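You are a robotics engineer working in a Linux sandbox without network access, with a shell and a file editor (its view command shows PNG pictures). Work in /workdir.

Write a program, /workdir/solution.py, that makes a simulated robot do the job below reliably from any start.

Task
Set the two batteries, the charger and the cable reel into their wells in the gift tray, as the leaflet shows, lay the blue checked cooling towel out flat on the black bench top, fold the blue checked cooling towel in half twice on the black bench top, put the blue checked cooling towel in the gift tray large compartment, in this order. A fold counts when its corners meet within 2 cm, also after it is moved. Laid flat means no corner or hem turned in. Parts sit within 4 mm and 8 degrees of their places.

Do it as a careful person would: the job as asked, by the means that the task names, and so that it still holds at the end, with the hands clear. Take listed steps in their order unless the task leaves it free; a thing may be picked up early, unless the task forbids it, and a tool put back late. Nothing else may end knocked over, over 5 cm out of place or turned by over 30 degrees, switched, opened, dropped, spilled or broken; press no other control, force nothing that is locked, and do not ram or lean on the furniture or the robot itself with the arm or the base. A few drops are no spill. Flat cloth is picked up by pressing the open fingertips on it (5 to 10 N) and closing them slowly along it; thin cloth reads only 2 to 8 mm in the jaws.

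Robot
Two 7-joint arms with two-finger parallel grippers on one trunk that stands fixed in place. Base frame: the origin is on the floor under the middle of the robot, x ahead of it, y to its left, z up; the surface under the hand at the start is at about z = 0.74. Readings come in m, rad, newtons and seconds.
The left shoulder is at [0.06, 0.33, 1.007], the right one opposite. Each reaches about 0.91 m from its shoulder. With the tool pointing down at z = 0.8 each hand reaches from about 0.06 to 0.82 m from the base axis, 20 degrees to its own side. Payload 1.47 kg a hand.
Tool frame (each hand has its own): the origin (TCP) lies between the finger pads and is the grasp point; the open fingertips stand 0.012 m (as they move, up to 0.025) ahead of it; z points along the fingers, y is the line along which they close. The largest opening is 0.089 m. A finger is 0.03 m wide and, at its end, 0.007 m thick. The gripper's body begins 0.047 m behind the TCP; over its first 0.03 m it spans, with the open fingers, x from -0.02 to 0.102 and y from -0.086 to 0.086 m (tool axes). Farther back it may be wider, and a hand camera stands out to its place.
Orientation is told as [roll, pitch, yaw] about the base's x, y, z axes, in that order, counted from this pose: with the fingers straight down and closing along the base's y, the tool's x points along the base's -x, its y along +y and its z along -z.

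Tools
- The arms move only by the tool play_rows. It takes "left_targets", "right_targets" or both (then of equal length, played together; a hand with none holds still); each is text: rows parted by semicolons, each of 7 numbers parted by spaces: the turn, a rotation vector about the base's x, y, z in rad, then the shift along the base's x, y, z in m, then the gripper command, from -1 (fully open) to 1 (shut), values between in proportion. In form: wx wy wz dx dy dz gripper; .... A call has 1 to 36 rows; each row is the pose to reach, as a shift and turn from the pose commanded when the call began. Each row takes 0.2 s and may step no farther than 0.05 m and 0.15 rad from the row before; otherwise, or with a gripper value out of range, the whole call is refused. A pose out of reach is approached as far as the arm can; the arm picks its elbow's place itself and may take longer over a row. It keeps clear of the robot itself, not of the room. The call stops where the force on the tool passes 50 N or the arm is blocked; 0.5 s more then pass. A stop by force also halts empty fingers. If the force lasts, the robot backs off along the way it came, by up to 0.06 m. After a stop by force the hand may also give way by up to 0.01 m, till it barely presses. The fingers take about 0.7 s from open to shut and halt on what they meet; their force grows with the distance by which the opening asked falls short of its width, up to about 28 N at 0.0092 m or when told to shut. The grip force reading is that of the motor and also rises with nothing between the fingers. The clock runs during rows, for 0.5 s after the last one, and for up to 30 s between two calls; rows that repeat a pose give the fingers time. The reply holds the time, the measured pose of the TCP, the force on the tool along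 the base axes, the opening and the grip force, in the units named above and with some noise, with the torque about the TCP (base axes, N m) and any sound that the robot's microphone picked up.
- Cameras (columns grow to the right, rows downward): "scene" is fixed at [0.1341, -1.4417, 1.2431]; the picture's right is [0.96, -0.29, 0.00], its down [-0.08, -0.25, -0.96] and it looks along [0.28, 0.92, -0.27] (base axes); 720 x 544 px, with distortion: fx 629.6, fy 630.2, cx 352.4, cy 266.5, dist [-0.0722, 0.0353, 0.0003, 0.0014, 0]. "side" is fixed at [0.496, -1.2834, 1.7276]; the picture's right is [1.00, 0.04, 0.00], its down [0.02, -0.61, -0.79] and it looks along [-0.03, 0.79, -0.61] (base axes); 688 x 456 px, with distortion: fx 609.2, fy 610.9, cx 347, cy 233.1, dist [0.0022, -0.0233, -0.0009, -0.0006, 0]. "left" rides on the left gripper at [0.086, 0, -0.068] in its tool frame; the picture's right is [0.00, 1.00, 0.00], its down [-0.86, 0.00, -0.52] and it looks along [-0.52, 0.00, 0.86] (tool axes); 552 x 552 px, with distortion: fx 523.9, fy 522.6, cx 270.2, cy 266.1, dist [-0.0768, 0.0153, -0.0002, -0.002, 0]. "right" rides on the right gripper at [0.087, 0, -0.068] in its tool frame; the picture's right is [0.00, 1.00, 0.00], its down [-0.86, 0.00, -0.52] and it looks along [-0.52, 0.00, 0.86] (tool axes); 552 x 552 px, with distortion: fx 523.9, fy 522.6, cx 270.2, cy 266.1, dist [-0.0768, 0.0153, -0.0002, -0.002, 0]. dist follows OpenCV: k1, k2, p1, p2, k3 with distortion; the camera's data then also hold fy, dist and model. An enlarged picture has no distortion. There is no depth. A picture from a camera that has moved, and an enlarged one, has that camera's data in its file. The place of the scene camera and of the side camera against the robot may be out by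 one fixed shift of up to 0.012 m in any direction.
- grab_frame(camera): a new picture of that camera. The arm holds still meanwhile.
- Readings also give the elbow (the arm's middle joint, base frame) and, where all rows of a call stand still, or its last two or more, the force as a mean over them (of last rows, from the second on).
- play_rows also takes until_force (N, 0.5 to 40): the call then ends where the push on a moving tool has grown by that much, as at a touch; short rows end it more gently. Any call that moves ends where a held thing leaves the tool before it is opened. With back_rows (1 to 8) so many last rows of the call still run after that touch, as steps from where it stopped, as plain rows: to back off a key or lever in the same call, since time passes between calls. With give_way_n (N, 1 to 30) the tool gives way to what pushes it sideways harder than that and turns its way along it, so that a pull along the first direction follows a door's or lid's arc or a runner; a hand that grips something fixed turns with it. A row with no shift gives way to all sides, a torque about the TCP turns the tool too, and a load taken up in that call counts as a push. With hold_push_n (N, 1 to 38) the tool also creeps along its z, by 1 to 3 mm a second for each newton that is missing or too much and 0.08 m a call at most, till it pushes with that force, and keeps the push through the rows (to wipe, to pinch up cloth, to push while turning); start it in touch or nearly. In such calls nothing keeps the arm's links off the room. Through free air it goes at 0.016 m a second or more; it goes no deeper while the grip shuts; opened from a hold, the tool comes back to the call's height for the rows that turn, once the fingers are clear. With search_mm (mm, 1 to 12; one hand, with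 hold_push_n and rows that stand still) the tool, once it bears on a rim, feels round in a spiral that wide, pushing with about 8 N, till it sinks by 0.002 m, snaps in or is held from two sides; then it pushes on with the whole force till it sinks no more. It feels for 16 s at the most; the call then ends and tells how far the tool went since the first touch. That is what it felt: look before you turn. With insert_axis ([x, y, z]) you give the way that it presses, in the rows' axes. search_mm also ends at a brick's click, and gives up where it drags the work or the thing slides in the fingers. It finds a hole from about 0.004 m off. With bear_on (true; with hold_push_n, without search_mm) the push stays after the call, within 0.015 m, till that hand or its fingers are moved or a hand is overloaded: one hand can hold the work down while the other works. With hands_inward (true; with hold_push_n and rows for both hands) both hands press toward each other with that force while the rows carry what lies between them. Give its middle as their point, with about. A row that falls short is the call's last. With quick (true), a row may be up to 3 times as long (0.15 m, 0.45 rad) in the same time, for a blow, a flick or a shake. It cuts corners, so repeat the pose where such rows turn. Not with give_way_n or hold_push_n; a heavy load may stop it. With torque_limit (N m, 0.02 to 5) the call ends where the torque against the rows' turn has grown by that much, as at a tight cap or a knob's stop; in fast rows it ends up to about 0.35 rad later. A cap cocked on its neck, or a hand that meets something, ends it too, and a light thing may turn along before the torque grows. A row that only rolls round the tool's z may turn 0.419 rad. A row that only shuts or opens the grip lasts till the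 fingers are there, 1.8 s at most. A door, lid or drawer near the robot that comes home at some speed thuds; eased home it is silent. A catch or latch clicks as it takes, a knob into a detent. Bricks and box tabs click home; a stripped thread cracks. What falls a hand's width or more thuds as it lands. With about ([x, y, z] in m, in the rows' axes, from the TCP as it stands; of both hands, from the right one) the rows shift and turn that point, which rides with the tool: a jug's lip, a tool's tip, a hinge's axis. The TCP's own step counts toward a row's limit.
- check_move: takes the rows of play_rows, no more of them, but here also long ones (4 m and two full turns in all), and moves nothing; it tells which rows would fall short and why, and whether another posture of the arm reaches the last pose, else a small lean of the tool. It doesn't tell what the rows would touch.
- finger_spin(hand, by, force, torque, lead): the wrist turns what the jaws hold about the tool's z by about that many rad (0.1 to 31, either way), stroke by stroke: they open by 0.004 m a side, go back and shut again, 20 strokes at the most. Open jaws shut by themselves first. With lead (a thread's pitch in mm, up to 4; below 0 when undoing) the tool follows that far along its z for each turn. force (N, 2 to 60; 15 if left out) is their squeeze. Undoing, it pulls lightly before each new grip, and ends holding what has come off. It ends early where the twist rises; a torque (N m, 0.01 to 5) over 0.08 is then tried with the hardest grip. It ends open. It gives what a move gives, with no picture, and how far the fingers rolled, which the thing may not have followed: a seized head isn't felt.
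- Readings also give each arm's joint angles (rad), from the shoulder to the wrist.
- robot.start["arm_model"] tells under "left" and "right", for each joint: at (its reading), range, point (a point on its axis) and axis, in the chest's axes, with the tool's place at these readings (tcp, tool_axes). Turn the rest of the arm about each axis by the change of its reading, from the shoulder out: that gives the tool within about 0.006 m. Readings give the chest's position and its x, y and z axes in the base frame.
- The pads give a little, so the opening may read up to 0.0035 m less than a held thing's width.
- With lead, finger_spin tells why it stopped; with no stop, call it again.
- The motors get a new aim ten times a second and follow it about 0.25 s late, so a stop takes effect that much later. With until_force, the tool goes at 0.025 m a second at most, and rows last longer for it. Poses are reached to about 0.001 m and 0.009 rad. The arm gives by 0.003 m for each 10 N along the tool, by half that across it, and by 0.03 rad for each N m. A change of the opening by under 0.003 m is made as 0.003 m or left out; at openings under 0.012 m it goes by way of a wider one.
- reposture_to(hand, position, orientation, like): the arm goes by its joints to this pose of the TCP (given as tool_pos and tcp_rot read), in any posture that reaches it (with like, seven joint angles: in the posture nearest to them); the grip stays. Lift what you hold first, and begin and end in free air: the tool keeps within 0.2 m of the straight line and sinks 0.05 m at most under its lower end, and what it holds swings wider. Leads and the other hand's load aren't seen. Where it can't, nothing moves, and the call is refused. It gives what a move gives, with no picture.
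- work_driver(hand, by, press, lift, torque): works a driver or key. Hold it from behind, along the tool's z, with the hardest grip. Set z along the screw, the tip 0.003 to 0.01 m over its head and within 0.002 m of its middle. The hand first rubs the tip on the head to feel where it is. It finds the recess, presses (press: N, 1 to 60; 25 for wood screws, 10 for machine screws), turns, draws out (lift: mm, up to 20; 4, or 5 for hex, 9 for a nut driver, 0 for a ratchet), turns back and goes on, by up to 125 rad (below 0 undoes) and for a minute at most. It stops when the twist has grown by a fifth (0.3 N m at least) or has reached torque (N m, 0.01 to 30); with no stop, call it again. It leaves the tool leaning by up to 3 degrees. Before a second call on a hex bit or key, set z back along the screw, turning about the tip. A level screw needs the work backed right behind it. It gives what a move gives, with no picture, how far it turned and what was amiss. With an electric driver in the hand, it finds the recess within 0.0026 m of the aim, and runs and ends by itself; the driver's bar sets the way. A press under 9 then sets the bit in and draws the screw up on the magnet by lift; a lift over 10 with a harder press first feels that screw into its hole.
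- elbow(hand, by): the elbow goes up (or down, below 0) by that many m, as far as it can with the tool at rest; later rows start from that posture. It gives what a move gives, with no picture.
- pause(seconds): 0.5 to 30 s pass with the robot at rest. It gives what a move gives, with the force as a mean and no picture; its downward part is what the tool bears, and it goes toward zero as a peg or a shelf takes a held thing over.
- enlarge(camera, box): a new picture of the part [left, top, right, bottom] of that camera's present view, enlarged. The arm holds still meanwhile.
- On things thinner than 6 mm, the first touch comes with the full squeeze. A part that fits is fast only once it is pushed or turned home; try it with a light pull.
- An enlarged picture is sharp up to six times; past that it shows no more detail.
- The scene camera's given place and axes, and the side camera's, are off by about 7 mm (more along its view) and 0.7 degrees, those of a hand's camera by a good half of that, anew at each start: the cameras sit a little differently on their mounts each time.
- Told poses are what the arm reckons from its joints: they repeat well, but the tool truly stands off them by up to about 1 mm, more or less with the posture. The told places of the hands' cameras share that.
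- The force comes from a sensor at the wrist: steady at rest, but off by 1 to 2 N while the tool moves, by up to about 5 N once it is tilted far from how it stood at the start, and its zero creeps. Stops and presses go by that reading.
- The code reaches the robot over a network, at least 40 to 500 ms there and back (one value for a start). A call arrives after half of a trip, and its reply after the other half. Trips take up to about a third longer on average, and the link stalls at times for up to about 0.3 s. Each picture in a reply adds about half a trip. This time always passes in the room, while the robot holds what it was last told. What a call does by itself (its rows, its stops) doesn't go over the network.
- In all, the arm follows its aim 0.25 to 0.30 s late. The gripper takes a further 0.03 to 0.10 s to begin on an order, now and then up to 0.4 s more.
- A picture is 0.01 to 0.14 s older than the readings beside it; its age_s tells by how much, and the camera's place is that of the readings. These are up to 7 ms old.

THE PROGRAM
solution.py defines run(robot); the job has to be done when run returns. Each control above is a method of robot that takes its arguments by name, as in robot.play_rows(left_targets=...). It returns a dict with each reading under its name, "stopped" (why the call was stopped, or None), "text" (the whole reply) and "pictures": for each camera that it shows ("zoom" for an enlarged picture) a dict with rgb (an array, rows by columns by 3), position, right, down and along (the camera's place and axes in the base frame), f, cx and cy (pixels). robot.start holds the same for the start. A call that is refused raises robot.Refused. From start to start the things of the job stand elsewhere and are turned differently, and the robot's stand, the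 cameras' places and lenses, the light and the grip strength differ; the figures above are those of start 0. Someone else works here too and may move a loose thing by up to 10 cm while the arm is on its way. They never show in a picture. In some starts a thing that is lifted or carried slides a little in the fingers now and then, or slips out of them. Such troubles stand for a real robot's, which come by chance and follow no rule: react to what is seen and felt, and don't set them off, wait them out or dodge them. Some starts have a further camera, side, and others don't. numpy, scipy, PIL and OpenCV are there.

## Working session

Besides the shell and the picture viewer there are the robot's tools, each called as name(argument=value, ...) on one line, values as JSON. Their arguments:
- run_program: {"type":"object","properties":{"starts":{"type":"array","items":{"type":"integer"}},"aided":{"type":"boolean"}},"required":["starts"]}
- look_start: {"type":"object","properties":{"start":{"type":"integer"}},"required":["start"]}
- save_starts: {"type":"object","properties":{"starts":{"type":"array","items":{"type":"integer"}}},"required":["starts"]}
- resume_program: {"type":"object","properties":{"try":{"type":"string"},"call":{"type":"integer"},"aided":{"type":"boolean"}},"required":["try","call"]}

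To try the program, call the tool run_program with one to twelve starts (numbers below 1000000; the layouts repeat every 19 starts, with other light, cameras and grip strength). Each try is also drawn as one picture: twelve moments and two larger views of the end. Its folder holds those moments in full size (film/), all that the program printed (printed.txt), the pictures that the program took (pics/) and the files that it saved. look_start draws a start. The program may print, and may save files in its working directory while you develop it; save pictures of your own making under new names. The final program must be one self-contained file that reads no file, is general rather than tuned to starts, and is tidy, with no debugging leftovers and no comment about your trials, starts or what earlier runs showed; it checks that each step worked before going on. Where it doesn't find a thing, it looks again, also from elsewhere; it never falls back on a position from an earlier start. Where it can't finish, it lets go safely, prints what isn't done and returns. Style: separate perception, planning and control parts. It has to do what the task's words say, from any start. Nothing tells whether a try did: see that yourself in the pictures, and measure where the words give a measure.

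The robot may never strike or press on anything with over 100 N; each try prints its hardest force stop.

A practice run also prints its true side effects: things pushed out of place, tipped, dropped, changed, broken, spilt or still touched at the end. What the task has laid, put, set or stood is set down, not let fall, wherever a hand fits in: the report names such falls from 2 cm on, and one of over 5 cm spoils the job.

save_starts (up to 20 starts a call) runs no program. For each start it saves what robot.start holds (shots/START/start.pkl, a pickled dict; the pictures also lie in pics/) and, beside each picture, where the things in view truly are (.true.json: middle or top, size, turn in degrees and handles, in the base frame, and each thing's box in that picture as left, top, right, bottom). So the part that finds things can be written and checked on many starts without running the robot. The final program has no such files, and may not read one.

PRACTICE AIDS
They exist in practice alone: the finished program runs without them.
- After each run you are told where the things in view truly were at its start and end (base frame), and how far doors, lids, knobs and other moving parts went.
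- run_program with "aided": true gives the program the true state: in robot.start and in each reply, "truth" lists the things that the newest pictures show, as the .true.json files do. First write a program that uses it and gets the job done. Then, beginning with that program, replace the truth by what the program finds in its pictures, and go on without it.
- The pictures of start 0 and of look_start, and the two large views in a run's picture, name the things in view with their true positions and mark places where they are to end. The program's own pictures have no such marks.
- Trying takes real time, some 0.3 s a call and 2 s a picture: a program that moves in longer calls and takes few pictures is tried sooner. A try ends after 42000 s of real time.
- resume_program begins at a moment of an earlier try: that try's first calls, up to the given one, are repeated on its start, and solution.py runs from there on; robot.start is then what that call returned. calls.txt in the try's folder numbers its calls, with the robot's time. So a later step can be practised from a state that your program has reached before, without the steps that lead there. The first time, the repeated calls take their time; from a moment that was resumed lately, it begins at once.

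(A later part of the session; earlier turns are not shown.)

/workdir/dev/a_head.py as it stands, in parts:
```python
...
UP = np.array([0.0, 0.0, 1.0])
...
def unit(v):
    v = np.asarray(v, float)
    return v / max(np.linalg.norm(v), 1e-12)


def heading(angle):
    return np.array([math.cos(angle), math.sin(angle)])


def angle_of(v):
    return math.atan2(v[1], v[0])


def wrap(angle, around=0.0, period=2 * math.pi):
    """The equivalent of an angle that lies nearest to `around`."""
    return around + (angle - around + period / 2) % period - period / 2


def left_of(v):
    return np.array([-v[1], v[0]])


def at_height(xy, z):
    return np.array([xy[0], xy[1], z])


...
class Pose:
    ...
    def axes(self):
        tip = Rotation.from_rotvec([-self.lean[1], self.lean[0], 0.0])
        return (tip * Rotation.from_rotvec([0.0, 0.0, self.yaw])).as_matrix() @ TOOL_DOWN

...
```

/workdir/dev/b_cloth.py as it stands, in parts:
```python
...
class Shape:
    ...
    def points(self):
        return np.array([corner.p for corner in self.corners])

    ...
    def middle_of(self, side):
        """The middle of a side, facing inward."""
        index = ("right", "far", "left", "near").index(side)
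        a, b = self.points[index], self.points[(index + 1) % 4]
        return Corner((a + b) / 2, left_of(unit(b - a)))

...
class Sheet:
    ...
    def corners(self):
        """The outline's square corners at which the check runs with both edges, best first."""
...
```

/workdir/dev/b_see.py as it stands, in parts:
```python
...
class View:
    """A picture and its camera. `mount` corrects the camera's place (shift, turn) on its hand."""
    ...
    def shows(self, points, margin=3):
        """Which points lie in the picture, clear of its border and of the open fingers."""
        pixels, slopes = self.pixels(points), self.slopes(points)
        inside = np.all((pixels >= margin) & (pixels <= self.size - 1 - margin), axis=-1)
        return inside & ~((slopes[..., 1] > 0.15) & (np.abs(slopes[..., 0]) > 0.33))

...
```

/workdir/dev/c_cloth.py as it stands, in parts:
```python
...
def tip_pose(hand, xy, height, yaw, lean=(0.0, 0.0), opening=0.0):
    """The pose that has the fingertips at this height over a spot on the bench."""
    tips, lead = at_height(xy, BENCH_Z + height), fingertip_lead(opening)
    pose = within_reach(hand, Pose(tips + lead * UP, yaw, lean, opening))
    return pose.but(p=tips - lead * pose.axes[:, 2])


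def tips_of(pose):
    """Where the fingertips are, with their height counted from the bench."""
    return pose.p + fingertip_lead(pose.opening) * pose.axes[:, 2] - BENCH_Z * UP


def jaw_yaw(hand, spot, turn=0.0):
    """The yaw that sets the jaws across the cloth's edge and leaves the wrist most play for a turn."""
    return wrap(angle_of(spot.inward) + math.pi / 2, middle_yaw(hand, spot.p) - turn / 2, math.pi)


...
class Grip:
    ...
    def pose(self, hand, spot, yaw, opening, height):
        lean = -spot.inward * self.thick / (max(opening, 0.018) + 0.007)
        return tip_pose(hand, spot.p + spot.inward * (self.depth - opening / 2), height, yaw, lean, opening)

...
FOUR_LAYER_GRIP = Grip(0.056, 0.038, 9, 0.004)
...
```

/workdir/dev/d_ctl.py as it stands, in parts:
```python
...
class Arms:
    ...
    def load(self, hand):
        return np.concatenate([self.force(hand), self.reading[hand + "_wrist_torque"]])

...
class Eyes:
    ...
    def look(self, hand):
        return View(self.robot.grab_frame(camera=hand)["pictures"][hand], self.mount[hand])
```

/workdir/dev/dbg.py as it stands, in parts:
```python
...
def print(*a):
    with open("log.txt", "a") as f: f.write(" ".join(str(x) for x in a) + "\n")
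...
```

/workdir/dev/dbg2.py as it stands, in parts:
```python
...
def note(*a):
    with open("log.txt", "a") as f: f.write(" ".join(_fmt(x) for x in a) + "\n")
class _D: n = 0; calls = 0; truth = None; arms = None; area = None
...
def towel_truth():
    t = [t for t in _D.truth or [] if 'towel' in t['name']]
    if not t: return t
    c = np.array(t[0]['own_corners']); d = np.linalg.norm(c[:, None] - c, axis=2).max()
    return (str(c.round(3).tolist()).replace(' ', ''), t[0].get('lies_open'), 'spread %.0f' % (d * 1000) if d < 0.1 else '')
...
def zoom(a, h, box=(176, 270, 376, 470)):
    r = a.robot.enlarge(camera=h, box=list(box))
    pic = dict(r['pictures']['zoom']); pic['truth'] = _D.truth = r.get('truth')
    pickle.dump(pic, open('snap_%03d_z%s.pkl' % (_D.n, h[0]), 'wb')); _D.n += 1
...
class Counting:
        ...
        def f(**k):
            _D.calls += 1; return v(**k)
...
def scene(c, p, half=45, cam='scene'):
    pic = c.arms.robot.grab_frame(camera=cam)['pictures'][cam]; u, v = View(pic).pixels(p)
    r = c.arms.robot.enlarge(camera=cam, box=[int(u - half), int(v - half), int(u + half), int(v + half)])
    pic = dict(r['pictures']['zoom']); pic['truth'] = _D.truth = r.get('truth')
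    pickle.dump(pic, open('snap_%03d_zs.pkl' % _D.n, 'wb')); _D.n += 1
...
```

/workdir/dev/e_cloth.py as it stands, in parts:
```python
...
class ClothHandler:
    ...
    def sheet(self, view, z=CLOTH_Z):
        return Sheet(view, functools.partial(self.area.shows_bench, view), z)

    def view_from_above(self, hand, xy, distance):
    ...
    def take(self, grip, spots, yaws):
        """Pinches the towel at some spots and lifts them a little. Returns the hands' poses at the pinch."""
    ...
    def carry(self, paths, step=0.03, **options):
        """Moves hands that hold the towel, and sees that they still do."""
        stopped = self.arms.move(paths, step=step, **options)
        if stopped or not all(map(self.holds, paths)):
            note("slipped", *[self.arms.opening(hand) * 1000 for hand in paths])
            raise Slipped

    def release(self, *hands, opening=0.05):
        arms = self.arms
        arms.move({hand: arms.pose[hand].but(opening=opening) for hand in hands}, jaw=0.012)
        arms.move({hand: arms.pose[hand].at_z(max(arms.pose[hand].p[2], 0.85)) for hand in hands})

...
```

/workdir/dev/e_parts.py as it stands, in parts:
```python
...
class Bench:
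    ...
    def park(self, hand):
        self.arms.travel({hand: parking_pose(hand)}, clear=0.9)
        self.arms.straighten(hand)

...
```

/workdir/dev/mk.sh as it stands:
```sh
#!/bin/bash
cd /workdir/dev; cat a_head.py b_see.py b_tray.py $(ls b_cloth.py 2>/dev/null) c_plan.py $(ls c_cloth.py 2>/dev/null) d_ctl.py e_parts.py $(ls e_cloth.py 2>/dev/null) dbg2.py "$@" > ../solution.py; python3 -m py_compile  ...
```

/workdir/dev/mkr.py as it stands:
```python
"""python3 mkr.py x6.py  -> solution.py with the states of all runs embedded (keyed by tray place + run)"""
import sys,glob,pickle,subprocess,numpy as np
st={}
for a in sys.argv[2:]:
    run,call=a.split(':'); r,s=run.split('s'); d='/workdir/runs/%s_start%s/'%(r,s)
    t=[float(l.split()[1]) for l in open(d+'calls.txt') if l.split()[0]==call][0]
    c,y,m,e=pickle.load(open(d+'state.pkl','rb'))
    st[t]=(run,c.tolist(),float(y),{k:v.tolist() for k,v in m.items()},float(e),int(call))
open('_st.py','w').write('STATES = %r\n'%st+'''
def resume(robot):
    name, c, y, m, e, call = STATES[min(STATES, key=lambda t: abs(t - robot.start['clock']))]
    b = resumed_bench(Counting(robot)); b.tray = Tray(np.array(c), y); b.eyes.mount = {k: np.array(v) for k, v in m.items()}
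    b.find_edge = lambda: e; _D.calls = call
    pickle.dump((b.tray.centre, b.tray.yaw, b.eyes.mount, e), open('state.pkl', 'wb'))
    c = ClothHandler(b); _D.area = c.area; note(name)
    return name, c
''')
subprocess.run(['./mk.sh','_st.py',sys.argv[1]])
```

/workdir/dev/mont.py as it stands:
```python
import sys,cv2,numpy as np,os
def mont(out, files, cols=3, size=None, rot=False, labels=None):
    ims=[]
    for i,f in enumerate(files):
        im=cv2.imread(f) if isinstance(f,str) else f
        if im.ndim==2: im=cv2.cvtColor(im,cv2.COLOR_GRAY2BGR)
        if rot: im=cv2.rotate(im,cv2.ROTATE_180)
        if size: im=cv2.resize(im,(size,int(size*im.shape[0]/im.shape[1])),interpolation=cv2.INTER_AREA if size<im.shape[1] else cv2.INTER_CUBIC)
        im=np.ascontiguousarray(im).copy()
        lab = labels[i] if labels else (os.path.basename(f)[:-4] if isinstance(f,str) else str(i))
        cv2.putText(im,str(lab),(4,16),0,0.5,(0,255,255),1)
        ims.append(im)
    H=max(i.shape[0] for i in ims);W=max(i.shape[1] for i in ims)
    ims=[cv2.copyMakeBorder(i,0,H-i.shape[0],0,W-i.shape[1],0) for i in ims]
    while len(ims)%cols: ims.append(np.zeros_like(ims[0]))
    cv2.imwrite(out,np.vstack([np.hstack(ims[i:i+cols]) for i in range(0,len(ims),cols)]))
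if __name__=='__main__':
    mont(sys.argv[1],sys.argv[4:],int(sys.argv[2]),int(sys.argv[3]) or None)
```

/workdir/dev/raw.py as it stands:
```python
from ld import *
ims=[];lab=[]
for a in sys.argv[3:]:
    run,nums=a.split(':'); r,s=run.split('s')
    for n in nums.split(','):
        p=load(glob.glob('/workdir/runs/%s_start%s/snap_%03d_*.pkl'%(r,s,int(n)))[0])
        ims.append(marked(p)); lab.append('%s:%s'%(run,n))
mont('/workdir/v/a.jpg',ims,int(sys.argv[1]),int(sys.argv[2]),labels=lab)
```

View /workdir/v/a.jpg

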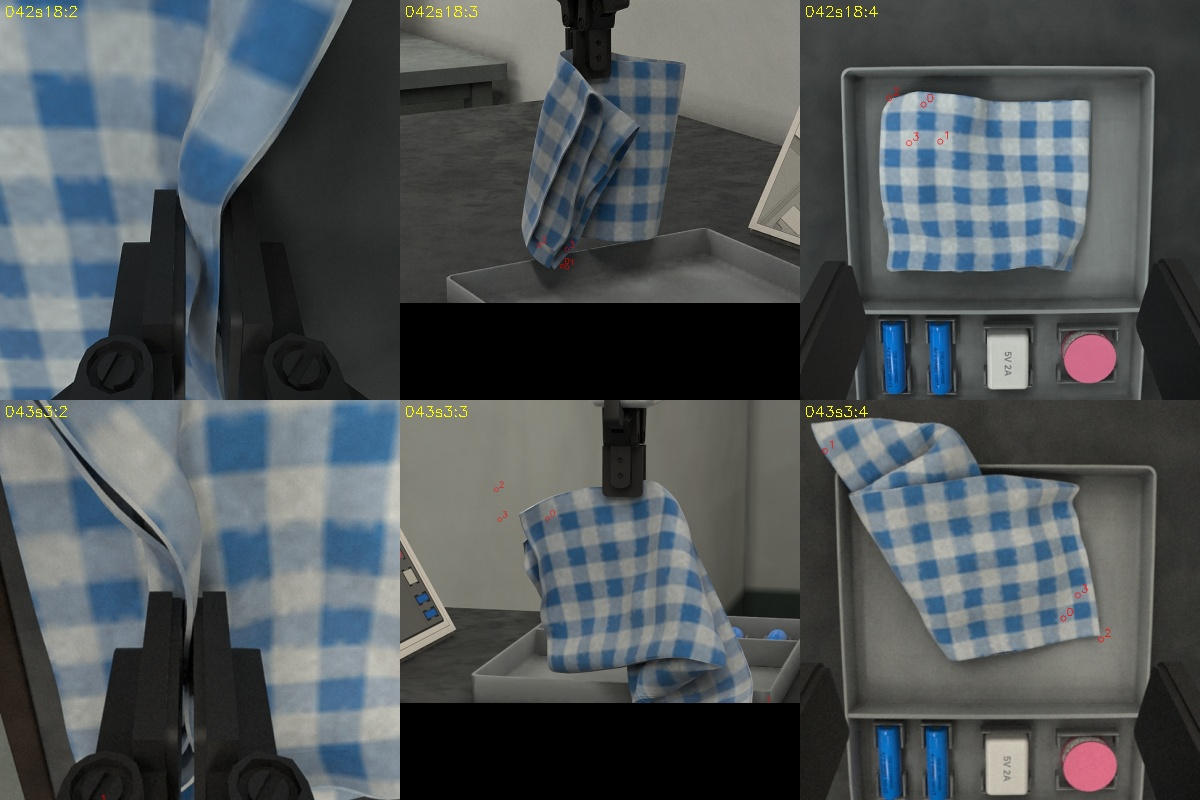

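```bash
cd /workdir/dev
sed -i 's/ | sed .s\/0\\.\\(\[0-9\]\[0-9\]\[0-9\]\\)\/\\1\/g.//' lg.sh; cat > lg.sh <<'E'
#!/bin/bash
# lg.sh GLOB [exclude-regex]
for d in /workdir/runs/$1; do echo "== $(basename $d)"; (grep -q '^edge' $d/log.txt && sed -n '/^edge/,$p' $d/log.txt || cat $d/log.txt) | grep -v "${2:-^  span\|^hover}" | sed 's/\b0\.\([0-9]\)/.\1/g' | cut -c1-200; done
E
cat > x9.py <<'E'
def transfer(cloth, shape, hand):
    bench, spot = cloth.bench, shape.corners[2]; a = cloth.arms
    if hand == 'right': bench.park("left")
    tray = bench.tray
    diag = shape.points[0] - spot.p; length = np.linalg.norm(diag) - 0.035; way = unit(diag)
    turn = wrap(tray.yaw - angle_of(shape.middle_of('left').inward))
    along = heading(angle_of(way) + turn)
    start = cloth.take(FOUR_LAYER_GRIP, {hand: spot}, {hand: jaw_yaw(hand, spot, turn)})[hand]
    zoom(a, hand, (76, 130, 476, 530))
    origin, yaw = tips_of(start)[:2], start.yaw + turn
    path = [tip_pose(hand, origin + way * ahead, height, start.yaw) for ahead, height in ((0.03, 0.1), (0.1, 0.18), (0.15, 0.28))]
    end = tray.points([0.0, 0.049, 0.0])[:2] - (length / 2 - 0.0175) * along
    cloth.carry({hand: path + [tip_pose(hand, end + (length + 0.005) * along, 0.28, yaw)]}, step=0.025, settle=3)
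    scene(cloth, a.pose[hand].p - 0.14 * UP, 80)
    cloth.carry({hand: [tip_pose(hand, end + ahead * along, height, yaw, -tip * along) for ahead, height, tip in (
        (length + 0.005, length + 0.015, 0.0), (0.8 * length, 0.87 * length, 0.1), (0.4 * length, 0.5 * length, 0.3), (0.015, 0.045, 0.3), (0.0, 0.022, 0.3))]}, step=0.02)
    cloth.release(hand, opening=0.04)
    cloth.view_from_above(hand, tray.points([0.0, 0.049, 0.0])[:2], 0.33)
    note("packed", _D.n - 1, tray.centre, *(towel_truth() or []))
def run(robot):
    name, c = resume(robot); a = c.arms
    shape = c.sheet(c.eyes.look('left')).shape
    transfer(c, shape, V[name])
V = {'039s18': 'right', '038s3': 'left'}
E
python3 mkr.py x9.py 039s18:267 038s3:233
```

```text
(no output)
```

resume_program(try="039_start18", call=267, aided=true)

```text
start 18: the program ran to its end; ended at 663 s after 24 calls; force stops 0; side effects: none; picture: runs/044_start18/film.png
truly, at the start (base frame, m): gift battery middle [0.581, -0.198, 0.749], turned -75.0 degrees; gift battery middle [0.354, -0.401, 0.749], turned 2.0 degrees; charger middle [0.384, -0.48, 0.751], turned 60.0 degrees; cable reel middle [0.451, -0.26, 0.749], turned 124.0 degrees; blue checked cooling towel middle [0.544, 0.193, 0.755], its own corners [[0.497, 0.253, 0.741], [0.434, 0.2, 0.741], [0.674, 0.188, 0.741], [0.699, 0.255, 0.741]], 31% lying open; black bench top top [0.67, -0.17, 0.74], turned 90.0 degrees; gift tray large compartment top [0.56, -0.441, 0.744], turned -90.0 degrees; gift tray middle [0.56, -0.49, 0.755], turned -90.0 degrees
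truly, at the end (base frame, m): gift battery middle [0.465, -0.589, 0.754], turned 0.0 degrees; gift battery middle [0.506, -0.589, 0.754], turned 0.0 degrees; charger middle [0.566, -0.59, 0.755], turned -90.0 degrees; cable reel middle [0.639, -0.589, 0.753], turned 124.0 degrees; blue checked cooling towel middle [0.558, -0.445, 0.754], its own corners [[0.622, -0.51, 0.745], [0.644, -0.497, 0.748], [0.643, -0.525, 0.747], [0.65, -0.507, 0.755]], 25% lying open; black bench top top [0.67, -0.17, 0.74], turned 90.0 degrees; gift tray large compartment top [0.559, -0.441, 0.744], turned -90.0 degrees; gift tray middle [0.559, -0.49, 0.755], turned -90.0 degrees; leaflet middle [0.878, -0.497, 0.873], turned -86.0 degrees
```

resume_program(try="038_start3", call=233, aided=true)

```text
start 3: the program ran to its end; ended at 549 s after 23 calls; force stops 0; side effects: none; picture: runs/045_start3/film.png
truly, at the start (base frame, m): gift battery middle [0.286, -0.175, 0.749], turned 32.0 degrees; gift battery middle [0.322, -0.037, 0.749], turned 176.0 degrees; charger middle [0.314, -0.354, 0.751], turned 91.0 degrees; cable reel middle [0.31, 0.077, 0.749], turned -21.0 degrees; blue checked cooling towel middle [0.591, 0.446, 0.757], its own corners [[0.529, 0.506, 0.741], [0.492, 0.44, 0.741], [0.719, 0.453, 0.742], [0.753, 0.472, 0.741]], 29% lying open; black bench top top [0.62, 0.13, 0.74], turned 90.0 degrees; gift tray large compartment top [0.51, -0.141, 0.744], turned -90.0 degrees; gift tray middle [0.51, -0.19, 0.755], turned -90.0 degrees; leaflet middle [0.849, -0.127, 0.873], turned -93.0 degrees
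truly, at the end (base frame, m): gift battery middle [0.458, -0.289, 0.754], turned 0.0 degrees; gift battery middle [0.416, -0.288, 0.754], turned 0.0 degrees; charger middle [0.519, -0.288, 0.755], turned -90.0 degrees; cable reel middle [0.59, -0.289, 0.753], turned -55.0 degrees; blue checked cooling towel middle [0.529, -0.113, 0.753], its own corners [[0.623, -0.167, 0.747], [0.625, -0.16, 0.747], [0.613, -0.165, 0.758], [0.624, -0.15, 0.758]], 22% lying open; black bench top top [0.62, 0.13, 0.74], turned 90.0 degrees; gift tray large compartment top [0.51, -0.14, 0.744], turned -90.0 degrees; gift tray middle [0.51, -0.189, 0.755], turned -90.0 degrees; leaflet middle [0.849, -0.127, 0.873], turned -93.0 degrees
```

```bash
cd /workdir/dev; ./lg.sh '04[45]*' '^  span\|^hover\|^J'; python3 raw.py 3 400 044s18:2,3,4 045s3:2,3,4
```

```text
== 044_start18
039s18
  touch (4.000 2.615 6.830 30.471)
  touch (5.000 2.726 9.930 2.890)
pinched 6.500
packed 4 [ .558 -.491] [[.622,-.51,.745],[.644,-.497,.748],[.643,-.525,.747],[.65,-.507,.755]] .250 spread 30
== 045_start3
038s3
  touch (4.000 1.822 8.390 -.874)
pinched 4.400
packed 4 [ .509 -.189] [[.623,-.167,.747],[.625,-.16,.747],[.613,-.165,.758],[.624,-.15,.758]] .220 spread 20
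```

View /workdir/v/a.jpg

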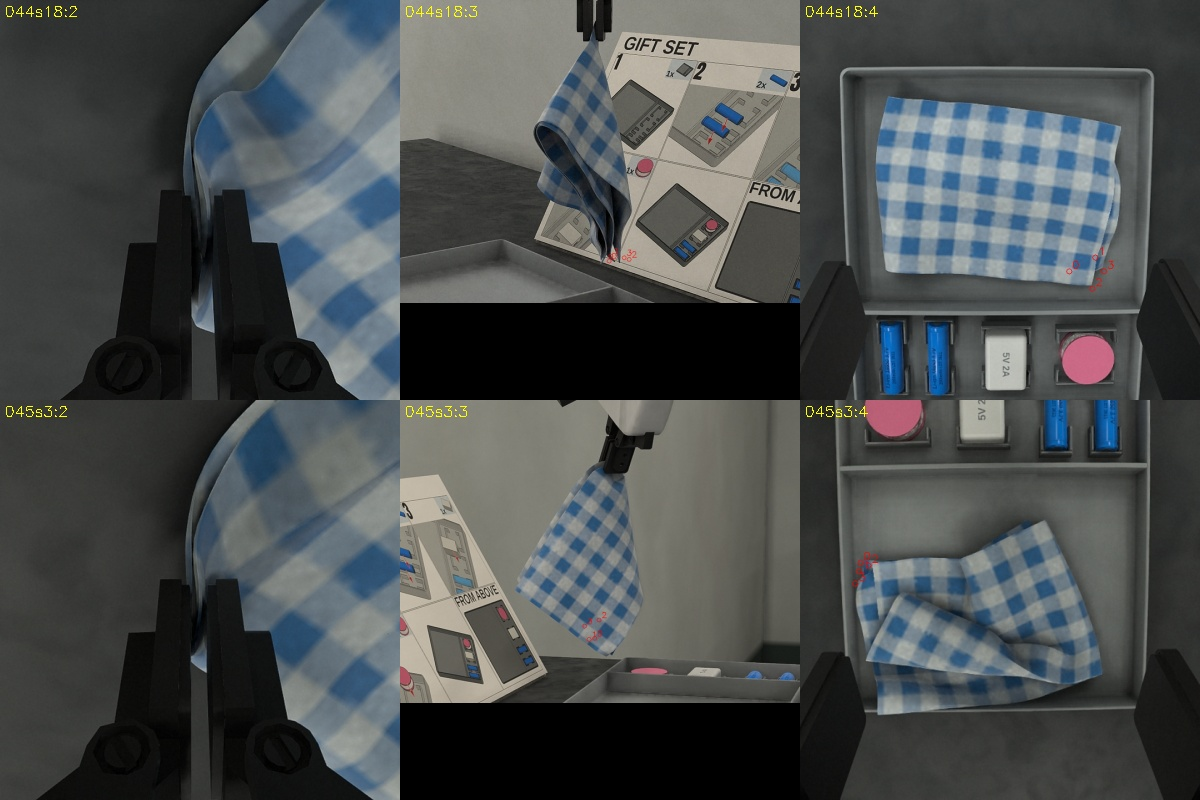

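```bash
cd /workdir/dev; ls ../runs/045_start3/film; tail -12 ../runs/045_start3/calls.txt | cut -c1-200; python3 - <<'E'
from ld import *
fs=sorted(glob.glob('/workdir/runs/045_start3/film/*'))
ims=[cv2.imread(f) for f in fs]; print([i.shape for i in ims][:2])
mont('/workdir/v/a.jpg',[i for i in ims[6:12]],3,450,labels=[f[-20:] for f in fs[6:12]])
E
```

```text
00_499s.png
01_499s.png
02_532s.png
03_532s.png
04_532s.png
05_532s.png
06_532s.png
07_532s.png
08_532s.png
09_532s.png
10_549s.png
11_549s.png
245 523.6 s play_rows
246 523.9 s enlarge
247 532.1 s play_rows
248 532.4 s grab_frame
249 532.9 s enlarge
250 538.1 s play_rows
251 539.7 s play_rows
252 541.1 s play_rows
253 542.4 s play_rows
254 546.7 s reposture_to
255 548.3 s play_rows
256 548.6 s grab_frame
[(400, 640, 3), (400, 640, 3)]
```

View /workdir/v/a.jpg

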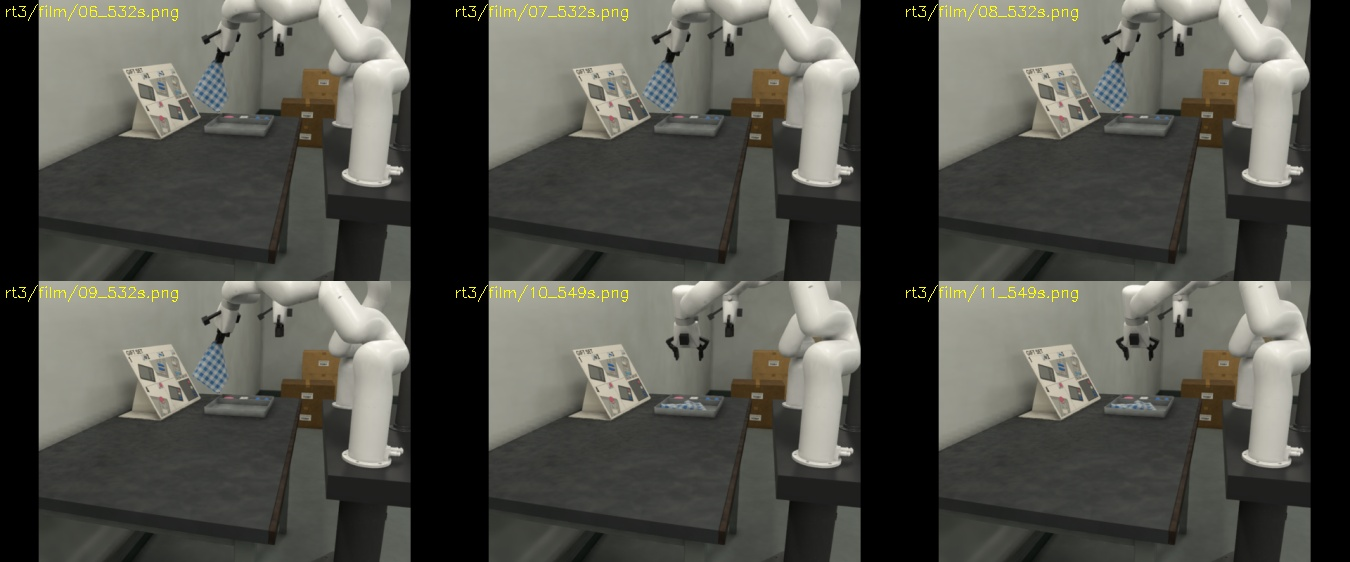

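```bash
cd /workdir/dev
python3 - <<'E'
import json,glob
for s in range(19):
    f=sorted(glob.glob('/workdir/shots/%d/*scene*.true.json'%s)+glob.glob('/workdir/shots/%d/pics/*scene*.true.json'%s))[0]
    d=json.load(open(f)); d=d if isinstance(d,list) else d.get('things',d)
    o={}
    for t in d:
        if t['name']=='gift tray': o['tray']=[round(v,2) for v in t['centre'][:2]]
        if 'leaflet' in t['name']: o['leaf']=[round(v,2) for v in t['centre'][:2]]
        if 'towel' in t['name']: o['towel']=[round(v,2) for v in t['centre'][:2]]
    print(s,o)
E
```

```text
0 {'towel': [0.56, 0.33], 'tray': [0.46, -0.29], 'leaf': [0.73, -0.31]}
1 {'towel': [0.57, 0.34], 'tray': [0.61, -0.34]}
2 {'towel': [0.65, 0.38], 'tray': [0.61, -0.34]}
3 {'towel': [0.59, 0.45], 'tray': [0.51, -0.19], 'leaf': [0.85, -0.13]}
4 {'towel': [0.57, 0.43], 'tray': [0.51, -0.24], 'leaf': [0.8, -0.24]}
5 {'towel': [0.57, 0.47], 'tray': [0.51, -0.19]}
6 {'towel': [0.56, 0.48], 'tray': [0.51, -0.19], 'leaf': [0.77, -0.14]}
7 {'towel': [0.42, 0.33], 'tray': [0.46, -0.29], 'leaf': [0.78, -0.24]}
8 {'towel': [0.64, 0.39], 'tray': [0.56, -0.34]}
9 {'towel': [0.49, 0.43], 'tray': [0.46, -0.19], 'leaf': [0.75, -0.04]}
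10 {'towel': [0.59, 0.38], 'tray': [0.51, -0.24]}
11 {'towel': [0.62, 0.35], 'tray': [0.56, -0.29]}
12 {'towel': [0.63, 0.29], 'tray': [0.56, -0.29], 'leaf': [0.83, -0.19]}
13 {'towel': [0.49, 0.43], 'tray': [0.51, -0.24], 'leaf': [0.78, -0.2]}
14 {'towel': [0.56, 0.38], 'tray': [0.56, -0.24]}
15 {'towel': [0.6, 0.44], 'tray': [0.51, -0.24]}
16 {'towel': [0.47, 0.3], 'tray': [0.46, -0.34], 'leaf': [0.75, -0.33]}
17 {'towel': [0.51, 0.4], 'tray': [0.46, -0.24], 'leaf': [0.74, -0.18]}
18 {'towel': [0.54, 0.19], 'tray': [0.56, -0.49]}
```

```bash
cd /workdir/dev; cat > t13.py <<'E'
from env import *
from scipy.interpolate import CubicSpline
def sim(pts, th, L=0.15):
    pts=np.array(pts); s=np.r_[0,np.cumsum(np.linalg.norm(np.diff(pts,axis=0),axis=1))]
    P=CubicSpline(s,pts)(np.linspace(0,s[-1],200)); T=[th]
    for a,b in zip(P,P[1:]):
        T.append(T[-1]+(b-a)@left_of(heading(T[-1]))/L)
    return P,np.array(T)
im=np.full((700,500,3),255,np.uint8); px=lambda p:(int(250+p[0]*700),int(540-p[1]*700))
cv2.rectangle(im,px((-.125,-.15)),px((.125,.15)),0); cv2.line(im,px((-.24,-.2)),px((-.24,.8)),0); cv2.line(im,px((.15,-.2)),px((.15,.36)),(0,0,255)); cv2.line(im,px((-.125,-.05)),px((.125,-.05)),0)
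P,T=sim(eval(sys.argv[1]),math.radians(float(sys.argv[2])))
for p,t in list(zip(P,T))[::22]+[(P[-1],T[-1])]:
    a=heading(t+.634); b=heading(t+.634-math.pi/2); c=p+.025*(a+b)
    cv2.polylines(im,[np.array([px(q) for q in (c,c-.2*a,c-.2*a-.147*b,c-.147*b)])],True,(200,120,0))
cv2.polylines(im,[np.array([px(p) for p in P])],False,(0,0,255))
print(np.degrees(T[-1])); cv2.imwrite('/workdir/v/a.jpg',im)
E
python3 t13.py "[(-.098,.485),(-.02,.52),(.04,.48),(.035,.41),(-.05,.32),(-.16,.23),(-.185,.14),(-.12,.07),(.075,0)]" 54
```

```text
-34.686134304927485
```

View /workdir/v/a.jpg

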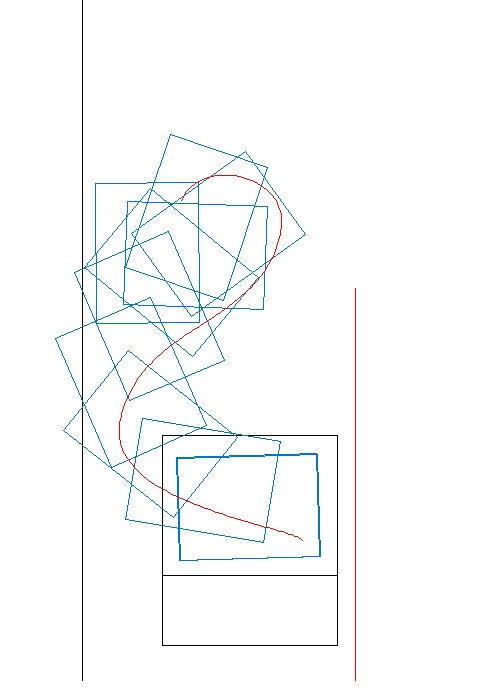

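```bash
cd /workdir/dev; cat > x9.py <<'E'
from scipy.interpolate import CubicSpline
def sim(pts, th, L=0.15, n=60):
    pts=np.array(pts); s=np.r_[0,np.cumsum(np.linalg.norm(np.diff(pts,axis=0),axis=1))]
    P=CubicSpline(s,pts)(np.linspace(0,s[-1],n)); T=[th]
    for a,b in zip(P,P[1:]):
        T.append(T[-1]+(b-a)@left_of(heading(T[-1]))/L)
    return P,np.array(T)
def transfer(cloth, shape, hand):
    bench, spot = cloth.bench, shape.corners[2]; a = cloth.arms
    bench.park("left")
    tray = bench.tray
    start = cloth.take(FOUR_LAYER_GRIP, {hand: spot}, {hand: jaw_yaw(hand, spot, -2.0)})[hand]
    th = angle_of(spot.p - shape.points[0])
    pts = [tips_of(start)[:2]] + [tray.centre + p for p in [(-.02,.52),(.04,.48),(.035,.41),(-.05,.32),(-.16,.23),(-.185,.14),(-.12,.07),(.075,0)]]
    P, T = sim(pts, th)
    H = np.interp(np.arange(60), [0, 30, 40, 52, 59], [0.04, 0.04, 0.065, 0.065, 0.03])
    for lo, hi in ((1, 15), (15, 30), (30, 42), (42, 51), (51, 60)):
        cloth.carry({hand: [tip_pose(hand, P[k], H[k], start.yaw + T[k] - th, 0.25 * heading(T[k]) * min(1, k / 5, (62 - k) / 8)) for k in range(lo, hi)]}, step=0.025)
        scene(cloth, a.pose[hand].p - at_height(0.1 * heading(T[hi - 1]), 0.05), 80); note('at', P[hi - 1], math.degrees(T[hi - 1]), *(towel_truth() or []))
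    cloth.release(hand, opening=0.04)
    cloth.view_from_above(hand, tray.points([0.0, 0.049, 0.0])[:2], 0.33)
    note("packed", _D.n - 1, tray.centre, *(towel_truth() or []))
def run(robot):
    name, c = resume(robot); a = c.arms
    shape = c.sheet(c.eyes.look('left')).shape
    transfer(c, shape, V[name])
V = {'039s18': 'right', '038s3': 'left'}
E
python3 mkr.py x9.py 039s18:267 038s3:233
```

```text
(no output)
```

resume_program(try="039_start18", call=267, aided=true)

```text
start 18: the program ran to its end; ended at 672 s after 33 calls; force stops 0; side effects: none; picture: runs/046_start18/film.png
truly, at the start (base frame, m): gift battery middle [0.581, -0.198, 0.749], turned -75.0 degrees; gift battery middle [0.354, -0.401, 0.749], turned 2.0 degrees; charger middle [0.384, -0.48, 0.751], turned 60.0 degrees; cable reel middle [0.451, -0.26, 0.749], turned 124.0 degrees; blue checked cooling towel middle [0.544, 0.193, 0.755], its own corners [[0.497, 0.253, 0.741], [0.434, 0.2, 0.741], [0.674, 0.188, 0.741], [0.699, 0.255, 0.741]], 31% lying open; black bench top top [0.67, -0.17, 0.74], turned 90.0 degrees; gift tray large compartment top [0.56, -0.441, 0.744], turned -90.0 degrees; gift tray middle [0.56, -0.49, 0.755], turned -90.0 degrees
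truly, at the end (base frame, m): gift battery middle [0.465, -0.589, 0.754], turned 0.0 degrees; gift battery middle [0.506, -0.589, 0.754], turned 0.0 degrees; charger middle [0.567, -0.59, 0.755], turned -90.0 degrees; cable reel middle [0.639, -0.589, 0.753], turned 124.0 degrees; blue checked cooling towel middle [0.571, -0.43, 0.747], its own corners [[0.485, -0.352, 0.748], [0.479, -0.353, 0.745], [0.487, -0.352, 0.755], [0.481, -0.358, 0.757]], 26% lying open; black bench top top [0.67, -0.17, 0.74], turned 90.0 degrees; gift tray large compartment top [0.559, -0.441, 0.744], turned -90.0 degrees; gift tray middle [0.559, -0.49, 0.755], turned -90.0 degrees; leaflet middle [0.878, -0.497, 0.873], turned -86.0 degrees
```

```bash
cd /workdir/dev; ./lg.sh '046*' '^  span\|^hover\|^J'; python3 raw.py 3 400 046s18:2,3,4,5,6,7
```

```text
== 046_start18
039s18
  touch (4.000 2.213 7.330 16.104)
  touch (4.455 2.321 10.420 -12.360)
pinched 6.500
at [ .599 -.067] -5.882 [[.414,-.017,.743],[.409,-.026,.741],[.413,-.018,.75],[.412,-.026,.751]] .240 spread 13
at [ .436 -.221] -90.052 [[.498,-.028,.743],[.489,-.022,.741],[.497,-.027,.75],[.49,-.026,.751]] .240 spread 13
at [ .386 -.379] -96.381 [[.453,-.196,.743],[.444,-.19,.741],[.452,-.195,.75],[.445,-.193,.75]] .230 spread 13
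at [ .52  -.455] -52.839 [[.432,-.283,.741],[.422,-.286,.741],[.432,-.281,.743],[.423,-.284,.745]] .230 spread 11
at [ .633 -.491] -33.772 [[.485,-.352,.748],[.479,-.353,.745],[.486,-.352,.756],[.481,-.358,.757]] .250 spread 13
packed 7 [ .558 -.491] [[.485,-.352,.748],[.479,-.353,.745],[.487,-.352,.755],[.481,-.358,.757]] .260 spread 13
```

View /workdir/v/a.jpg

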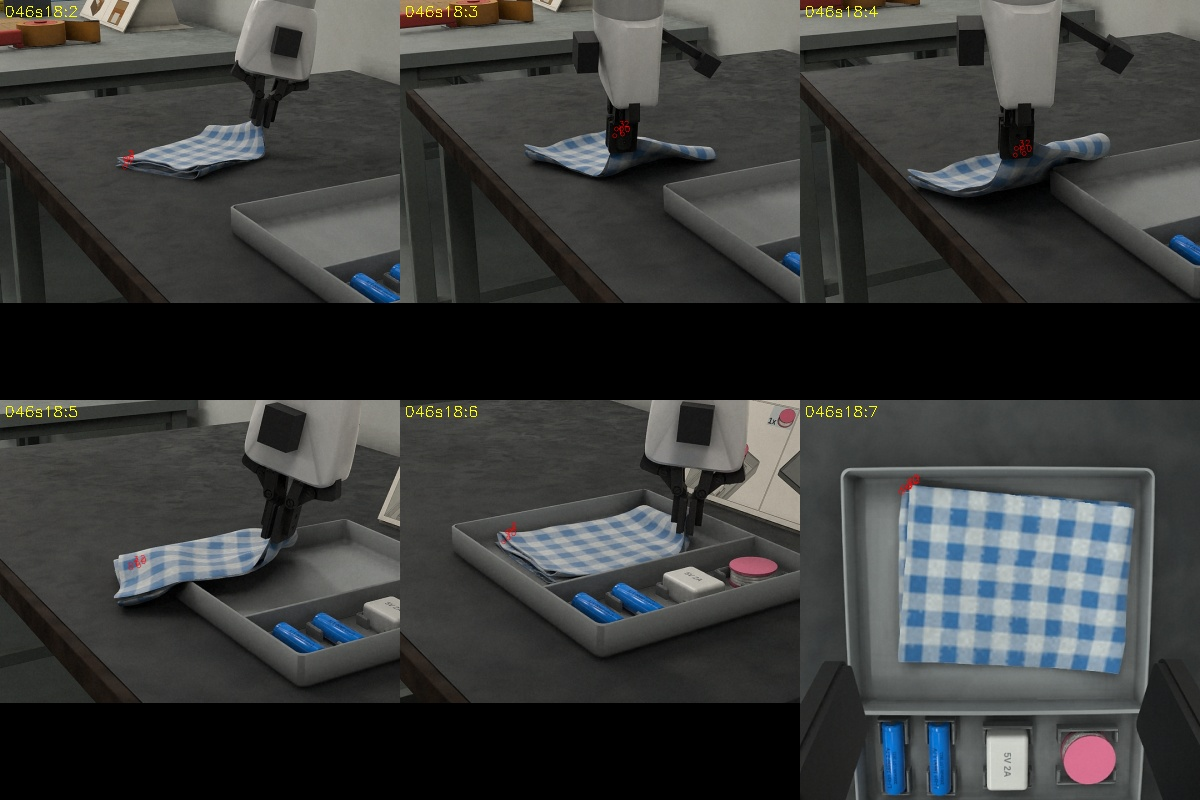

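```bash
cd /workdir/dev
for s in 1 7 14; do echo "== $s"; cut -c1-170 ../runs/029_start$s/log.txt | grep -v mount | head -40; done; cat ../runs/029_start7/printed.txt | head
```

```text
== 1
< get_to_know snap 21 t 92 real 71 None
held bat 23 [-1.2  0.4  0.6] 2 o 0.018 tray [-0.1 -0.5] 0.247
lowered -0.398 [-0.1  0.2 -0.1]
seated 0.561
< try_to_set snap 24 t 121 real 95 True
held bat 26 [-0.5  0.3  0.2] 2 o 0.018 tray [0.5 0.1] 0.258
lowered 0.202 [-0.1  0.  -0.4]
seated 0.561
< try_to_set snap 27 t 148 real 117 True
STOP stopped in row 8 (right hand): the held thing left the tool; the commanded pose is now the measured one 164.900 [ 0.621 -0.439  0.813]
held cha 29 [-40.8   9.2 -29.8] 36 o 0.016 tray [ 0.  -0.3] 0.280
< try_to_set snap 30 t 168 real 134 False
< try_to_set snap 44 t 222 real 179 False
< try_to_set snap 56 t 264 real 216 False
< try_to_set snap 66 t 287 real 240 False
< try_to_set snap 80 t 339 real 281 False
< try_to_set snap 94 t 396 real 326 False
< try_to_set snap 106 t 441 real 365 False
SHORT right [ 0.596 -0.365  0.751] -3.197 [0. 0.] [ 0.597 -0.372  0.768] -3.228 [-0.018  0.054] (-0.894 0.784 0.934 1.918 -0.899 0.894 0.606)
STOP stopped in row 2 (right hand): the force on the tool passed its limit at 60 N (the readings are from after the stop); the commanded pose is now the measured one 458.
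SHORT right [ 0.596 -0.365  0.751] -3.197 [0. 0.] [ 0.597 -0.375  0.768] -3.230 [-0.018  0.04 ] (-0.038 0.510 -0.037 1.976 -0.033 0.637 0.044)
SHORT right [ 0.453 -0.42   1.137] -3.142 [-0.544 -0.   ] [ 0.451 -0.41   1.121] -3.099 [-0.521 -0.039] (-0.127 -0.654 -0.120 2.365 0.105 0.930 -0.325)
< try_to_set snap 120 t 500 real 417 False
END Unfinished('the charger is not in its well')
== 7
< get_to_know snap 21 t 97 real 76 None
held bat 23 [ 0.5 -1.5 -1.9] 0 o 0.018 tray [0.5 0. ] 0.273
lowered -0.098 [ 0.3  0.  -0.2]
seated 0.061
< try_to_set snap 24 t 126 real 100 True
held bat 26 [-0.5  0.1  0. ] 1 o 0.018 tray [ 0.2 -0.3] 0.293
lowered 0.402 [ 0.2  0.  -0.2]
seated 0.661
< try_to_set snap 27 t 156 real 126 True
held cha 29 [  0.2  -2.1 -13.2] 3 o 0.036 tray [0. 0.] 0.324
lowered 17.427 [ 0.3 -0.1 -0.4]
held cha 30 [  1.   -1.7 -12.7] 4 o 0.036 tray [-0.  -0.3] 0.300
lowered 18.427 [ 0.4 -0.3  0.2]
held cha 31 [  0.4  -2.  -12.6] 4 o 0.036 tray [ 0.3 -0.2] 0.320
lowered 9.127 [ 0.2 -0.1  1.3]
held cha 32 [  0.   -2.4 -12.5] 4 o 0.036 tray [ 0.  -0.8] 0.331
STOP stopped in row 3 (right hand): the held thing left the tool; the commanded pose is now the measured one 190.900 [ 0.469 -0.389  0.792]
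lowered 12.227 [ 0.  -0.1 -0.2]
held cha 33 [ -1.3   0.6 -37.3] 0 o 0.016 tray [ 0.1 -0.1] 0.280
< try_to_set snap 34 t 197 real 166 False
held cha 37 [ 0.1 -3.4  5.1] 0 o 0.036 tray [ 0.4 -0.1] 0.342
lowered 11.327 [ 0.  -0.6  0.3]
held cha 38 [-0.9 -3.3  5. ] 0 o 0.036 tray [ 0.4 -0.1] 0.315
lowered 11.327 [0.1 0.1 0.9]
held cha 39 [-0.8 -3.8  4.8] 0 o 0.036 tray [-0.2  0. ] 0.338
lowered 11.327 [0.1 0.  0.4]
held cha 40 [-0.4 -4.   4.5] 0 o 0.036 tray [ 0.  -0.2] 0.317
lowered 10.827 [ 0.2 -0.3 -0.4]
held cha 41 [-0.2 -2.   5. ] 0 o 0.036 tray [ 0.3 -0.1] 0.312
lowered 11.327 [ 0.  -0.6  0.7]
held cha 42 [-0.  -4.1  4.8] 0 o 0.036 tray [ 0.6 -0.1] 0.328
lowered 10.927 [ 0.2 -0.5  0.6]
held cha 43 [-0.2 -3.4  4.9] 1 o 0.036 tray [0.1 0. ] 0.304
lowered 10.927 [ 0.  -0.2  0.6]
< try_to_set snap 44 t 265 real 233 False
STOP stopped in row 1 (right hand): the held thing left the tool; the commanded pose is now the measured one 283.600 [ 0.469 -0.387  0.823]
held cha 49 [ -0.5  -2.9 -27.7] 22 o 0.016 tray [0.6 0.3] 0.318
< try_to_set snap 50 t 287 real 253 False
< try_to_set snap 61 t 325 real 282 False
< try_to_set snap 71 t 351 real 305 False
== 14
< get_to_know snap 20 t 97 real 72 None
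held bat 22 [-0.8 -0.3 -2.6] 0 o 0.018 tray [-0.2  0. ] 0.233
lowered 0.302 [ 0.  -0.1 -0.2]
seated 0.261
< try_to_set snap 23 t 132 real 100 True
held bat 25 [-0.2  1.4  0.3] 2 o 0.018 tray [ 0.9 -0.4] 0.285
lowered 0.302 [-0.2  0.1 -0.4]
seated 0.161
< try_to_set snap 26 t 163 real 126 True
held cha 28 [ 0.9 -1.9 -0.4] 0 o 0.036 tray [ 0.1 -0.1] 0.278
lowered 4.527 [-0.2  0.4 -0.1]
held cha 29 [ 0.3 -0.9  0.1] 0 o 0.036 tray [0.  0.3] 0.285
lowered 5.827 [-0.1  0.   0.3]
held cha 30 [ 0.1 -1.2 -0.4] 0 o 0.036 tray [0. 0.] 0.289
lowered -0.073 [-0.1  0.  -0.3]
seated -0.339
< try_to_set snap 31 t 205 real 165 True
STOP stopped in row 9 (right hand): the held thing left the tool; the commanded pose is now the measured one 234.400 [ 0.53  -0.269  0.811]
held cab 37 [-177.9  120.9  -37.7] 0 o 0.026 tray [-1. -0.] 0.300
< try_to_set snap 38 t 240 real 191 False
< try_to_set snap 41 t 259 real 205 False
< try_to_set snap 43 t 270 real 214 False
< try_to_set snap 45 t 281 real 222 False
< try_to_set snap 47 t 292 real 231 False
< try_to_set snap 49 t 303 real 239 False
< try_to_set snap 51 t 314 real 246 False
< try_to_set snap 53 t 325 real 254 False
END Unfinished('the cable reel is not in its well')
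```

```bash
cd /workdir/dev; python3 - <<'E'
from env import *
for s,rng in ((1,range(30,60)),(7,range(34,62)),(14,range(38,46))):
    out=[]
    for n in rng:
        f=glob.glob('/workdir/runs/029_start%d/snap_%03d_*.pkl'%(s,n))
        p=load(f[0]); v=View(p,p['mount'])
        t=[t for t in p['truth'] if t['name'] in('charger' if s!=14 else 'cable reel',)]
        if t and v.shows(np.array(t[0]['centre']),40): out.append((n,round(float(np.linalg.norm(v.centre-t[0]['centre'])),2),round(float(-v.axes[2,2]),2)))
    print(s,out)
E
python3 raw.py 4 330 029s1:29,30,31,43 029s7:34,35,50,49
```

```text
1 [(30, 0.48, 1.0), (31, 0.17, 0.85), (32, 0.19, 0.85), (33, 0.16, 0.85), (34, 0.48, 1.0), (35, 0.17, 0.85), (36, 0.16, 0.86), (37, 0.47, 1.0), (38, 0.17, 0.85), (39, 0.16, 0.85), (40, 0.48, 1.0), (41, 0.17, 0.85), (42, 0.18, 0.85), (43, 0.23, 0.85), (44, 0.17, 0.85), (45, 0.47, 1.0), (46, 0.17, 0.85), (47, 0.48, 1.0), (48, 0.17, 0.85), (49, 0.17, 0.85), (51, 0.25, 0.85)]
7 [(34, 0.47, 0.98), (35, 0.18, 0.86), (36, 0.16, 0.86), (37, 0.12, 0.86), (38, 0.12, 0.86), (39, 0.12, 0.85), (40, 0.12, 0.86), (41, 0.12, 0.86), (42, 0.12, 0.86), (43, 0.12, 0.86), (44, 0.19, 0.85), (45, 0.24, 0.86), (46, 0.25, 0.86), (47, 0.18, 0.86), (48, 0.16, 0.86), (49, 0.15, 0.86), (50, 0.2, 0.86), (51, 0.24, 0.86), (52, 0.18, 0.86), (53, 0.19, 0.86), (56, 0.26, 0.86), (57, 0.21, 0.86), (58, 0.24, 0.86), (59, 0.46, 0.98)]
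14 [(38, 0.49, 0.99), (39, 0.18, 0.86), (40, 0.15, 0.86), (41, 0.18, 0.86), (42, 0.15, 0.86), (43, 0.18, 0.86), (44, 0.15, 0.86), (45, 0.18, 0.86)]
```

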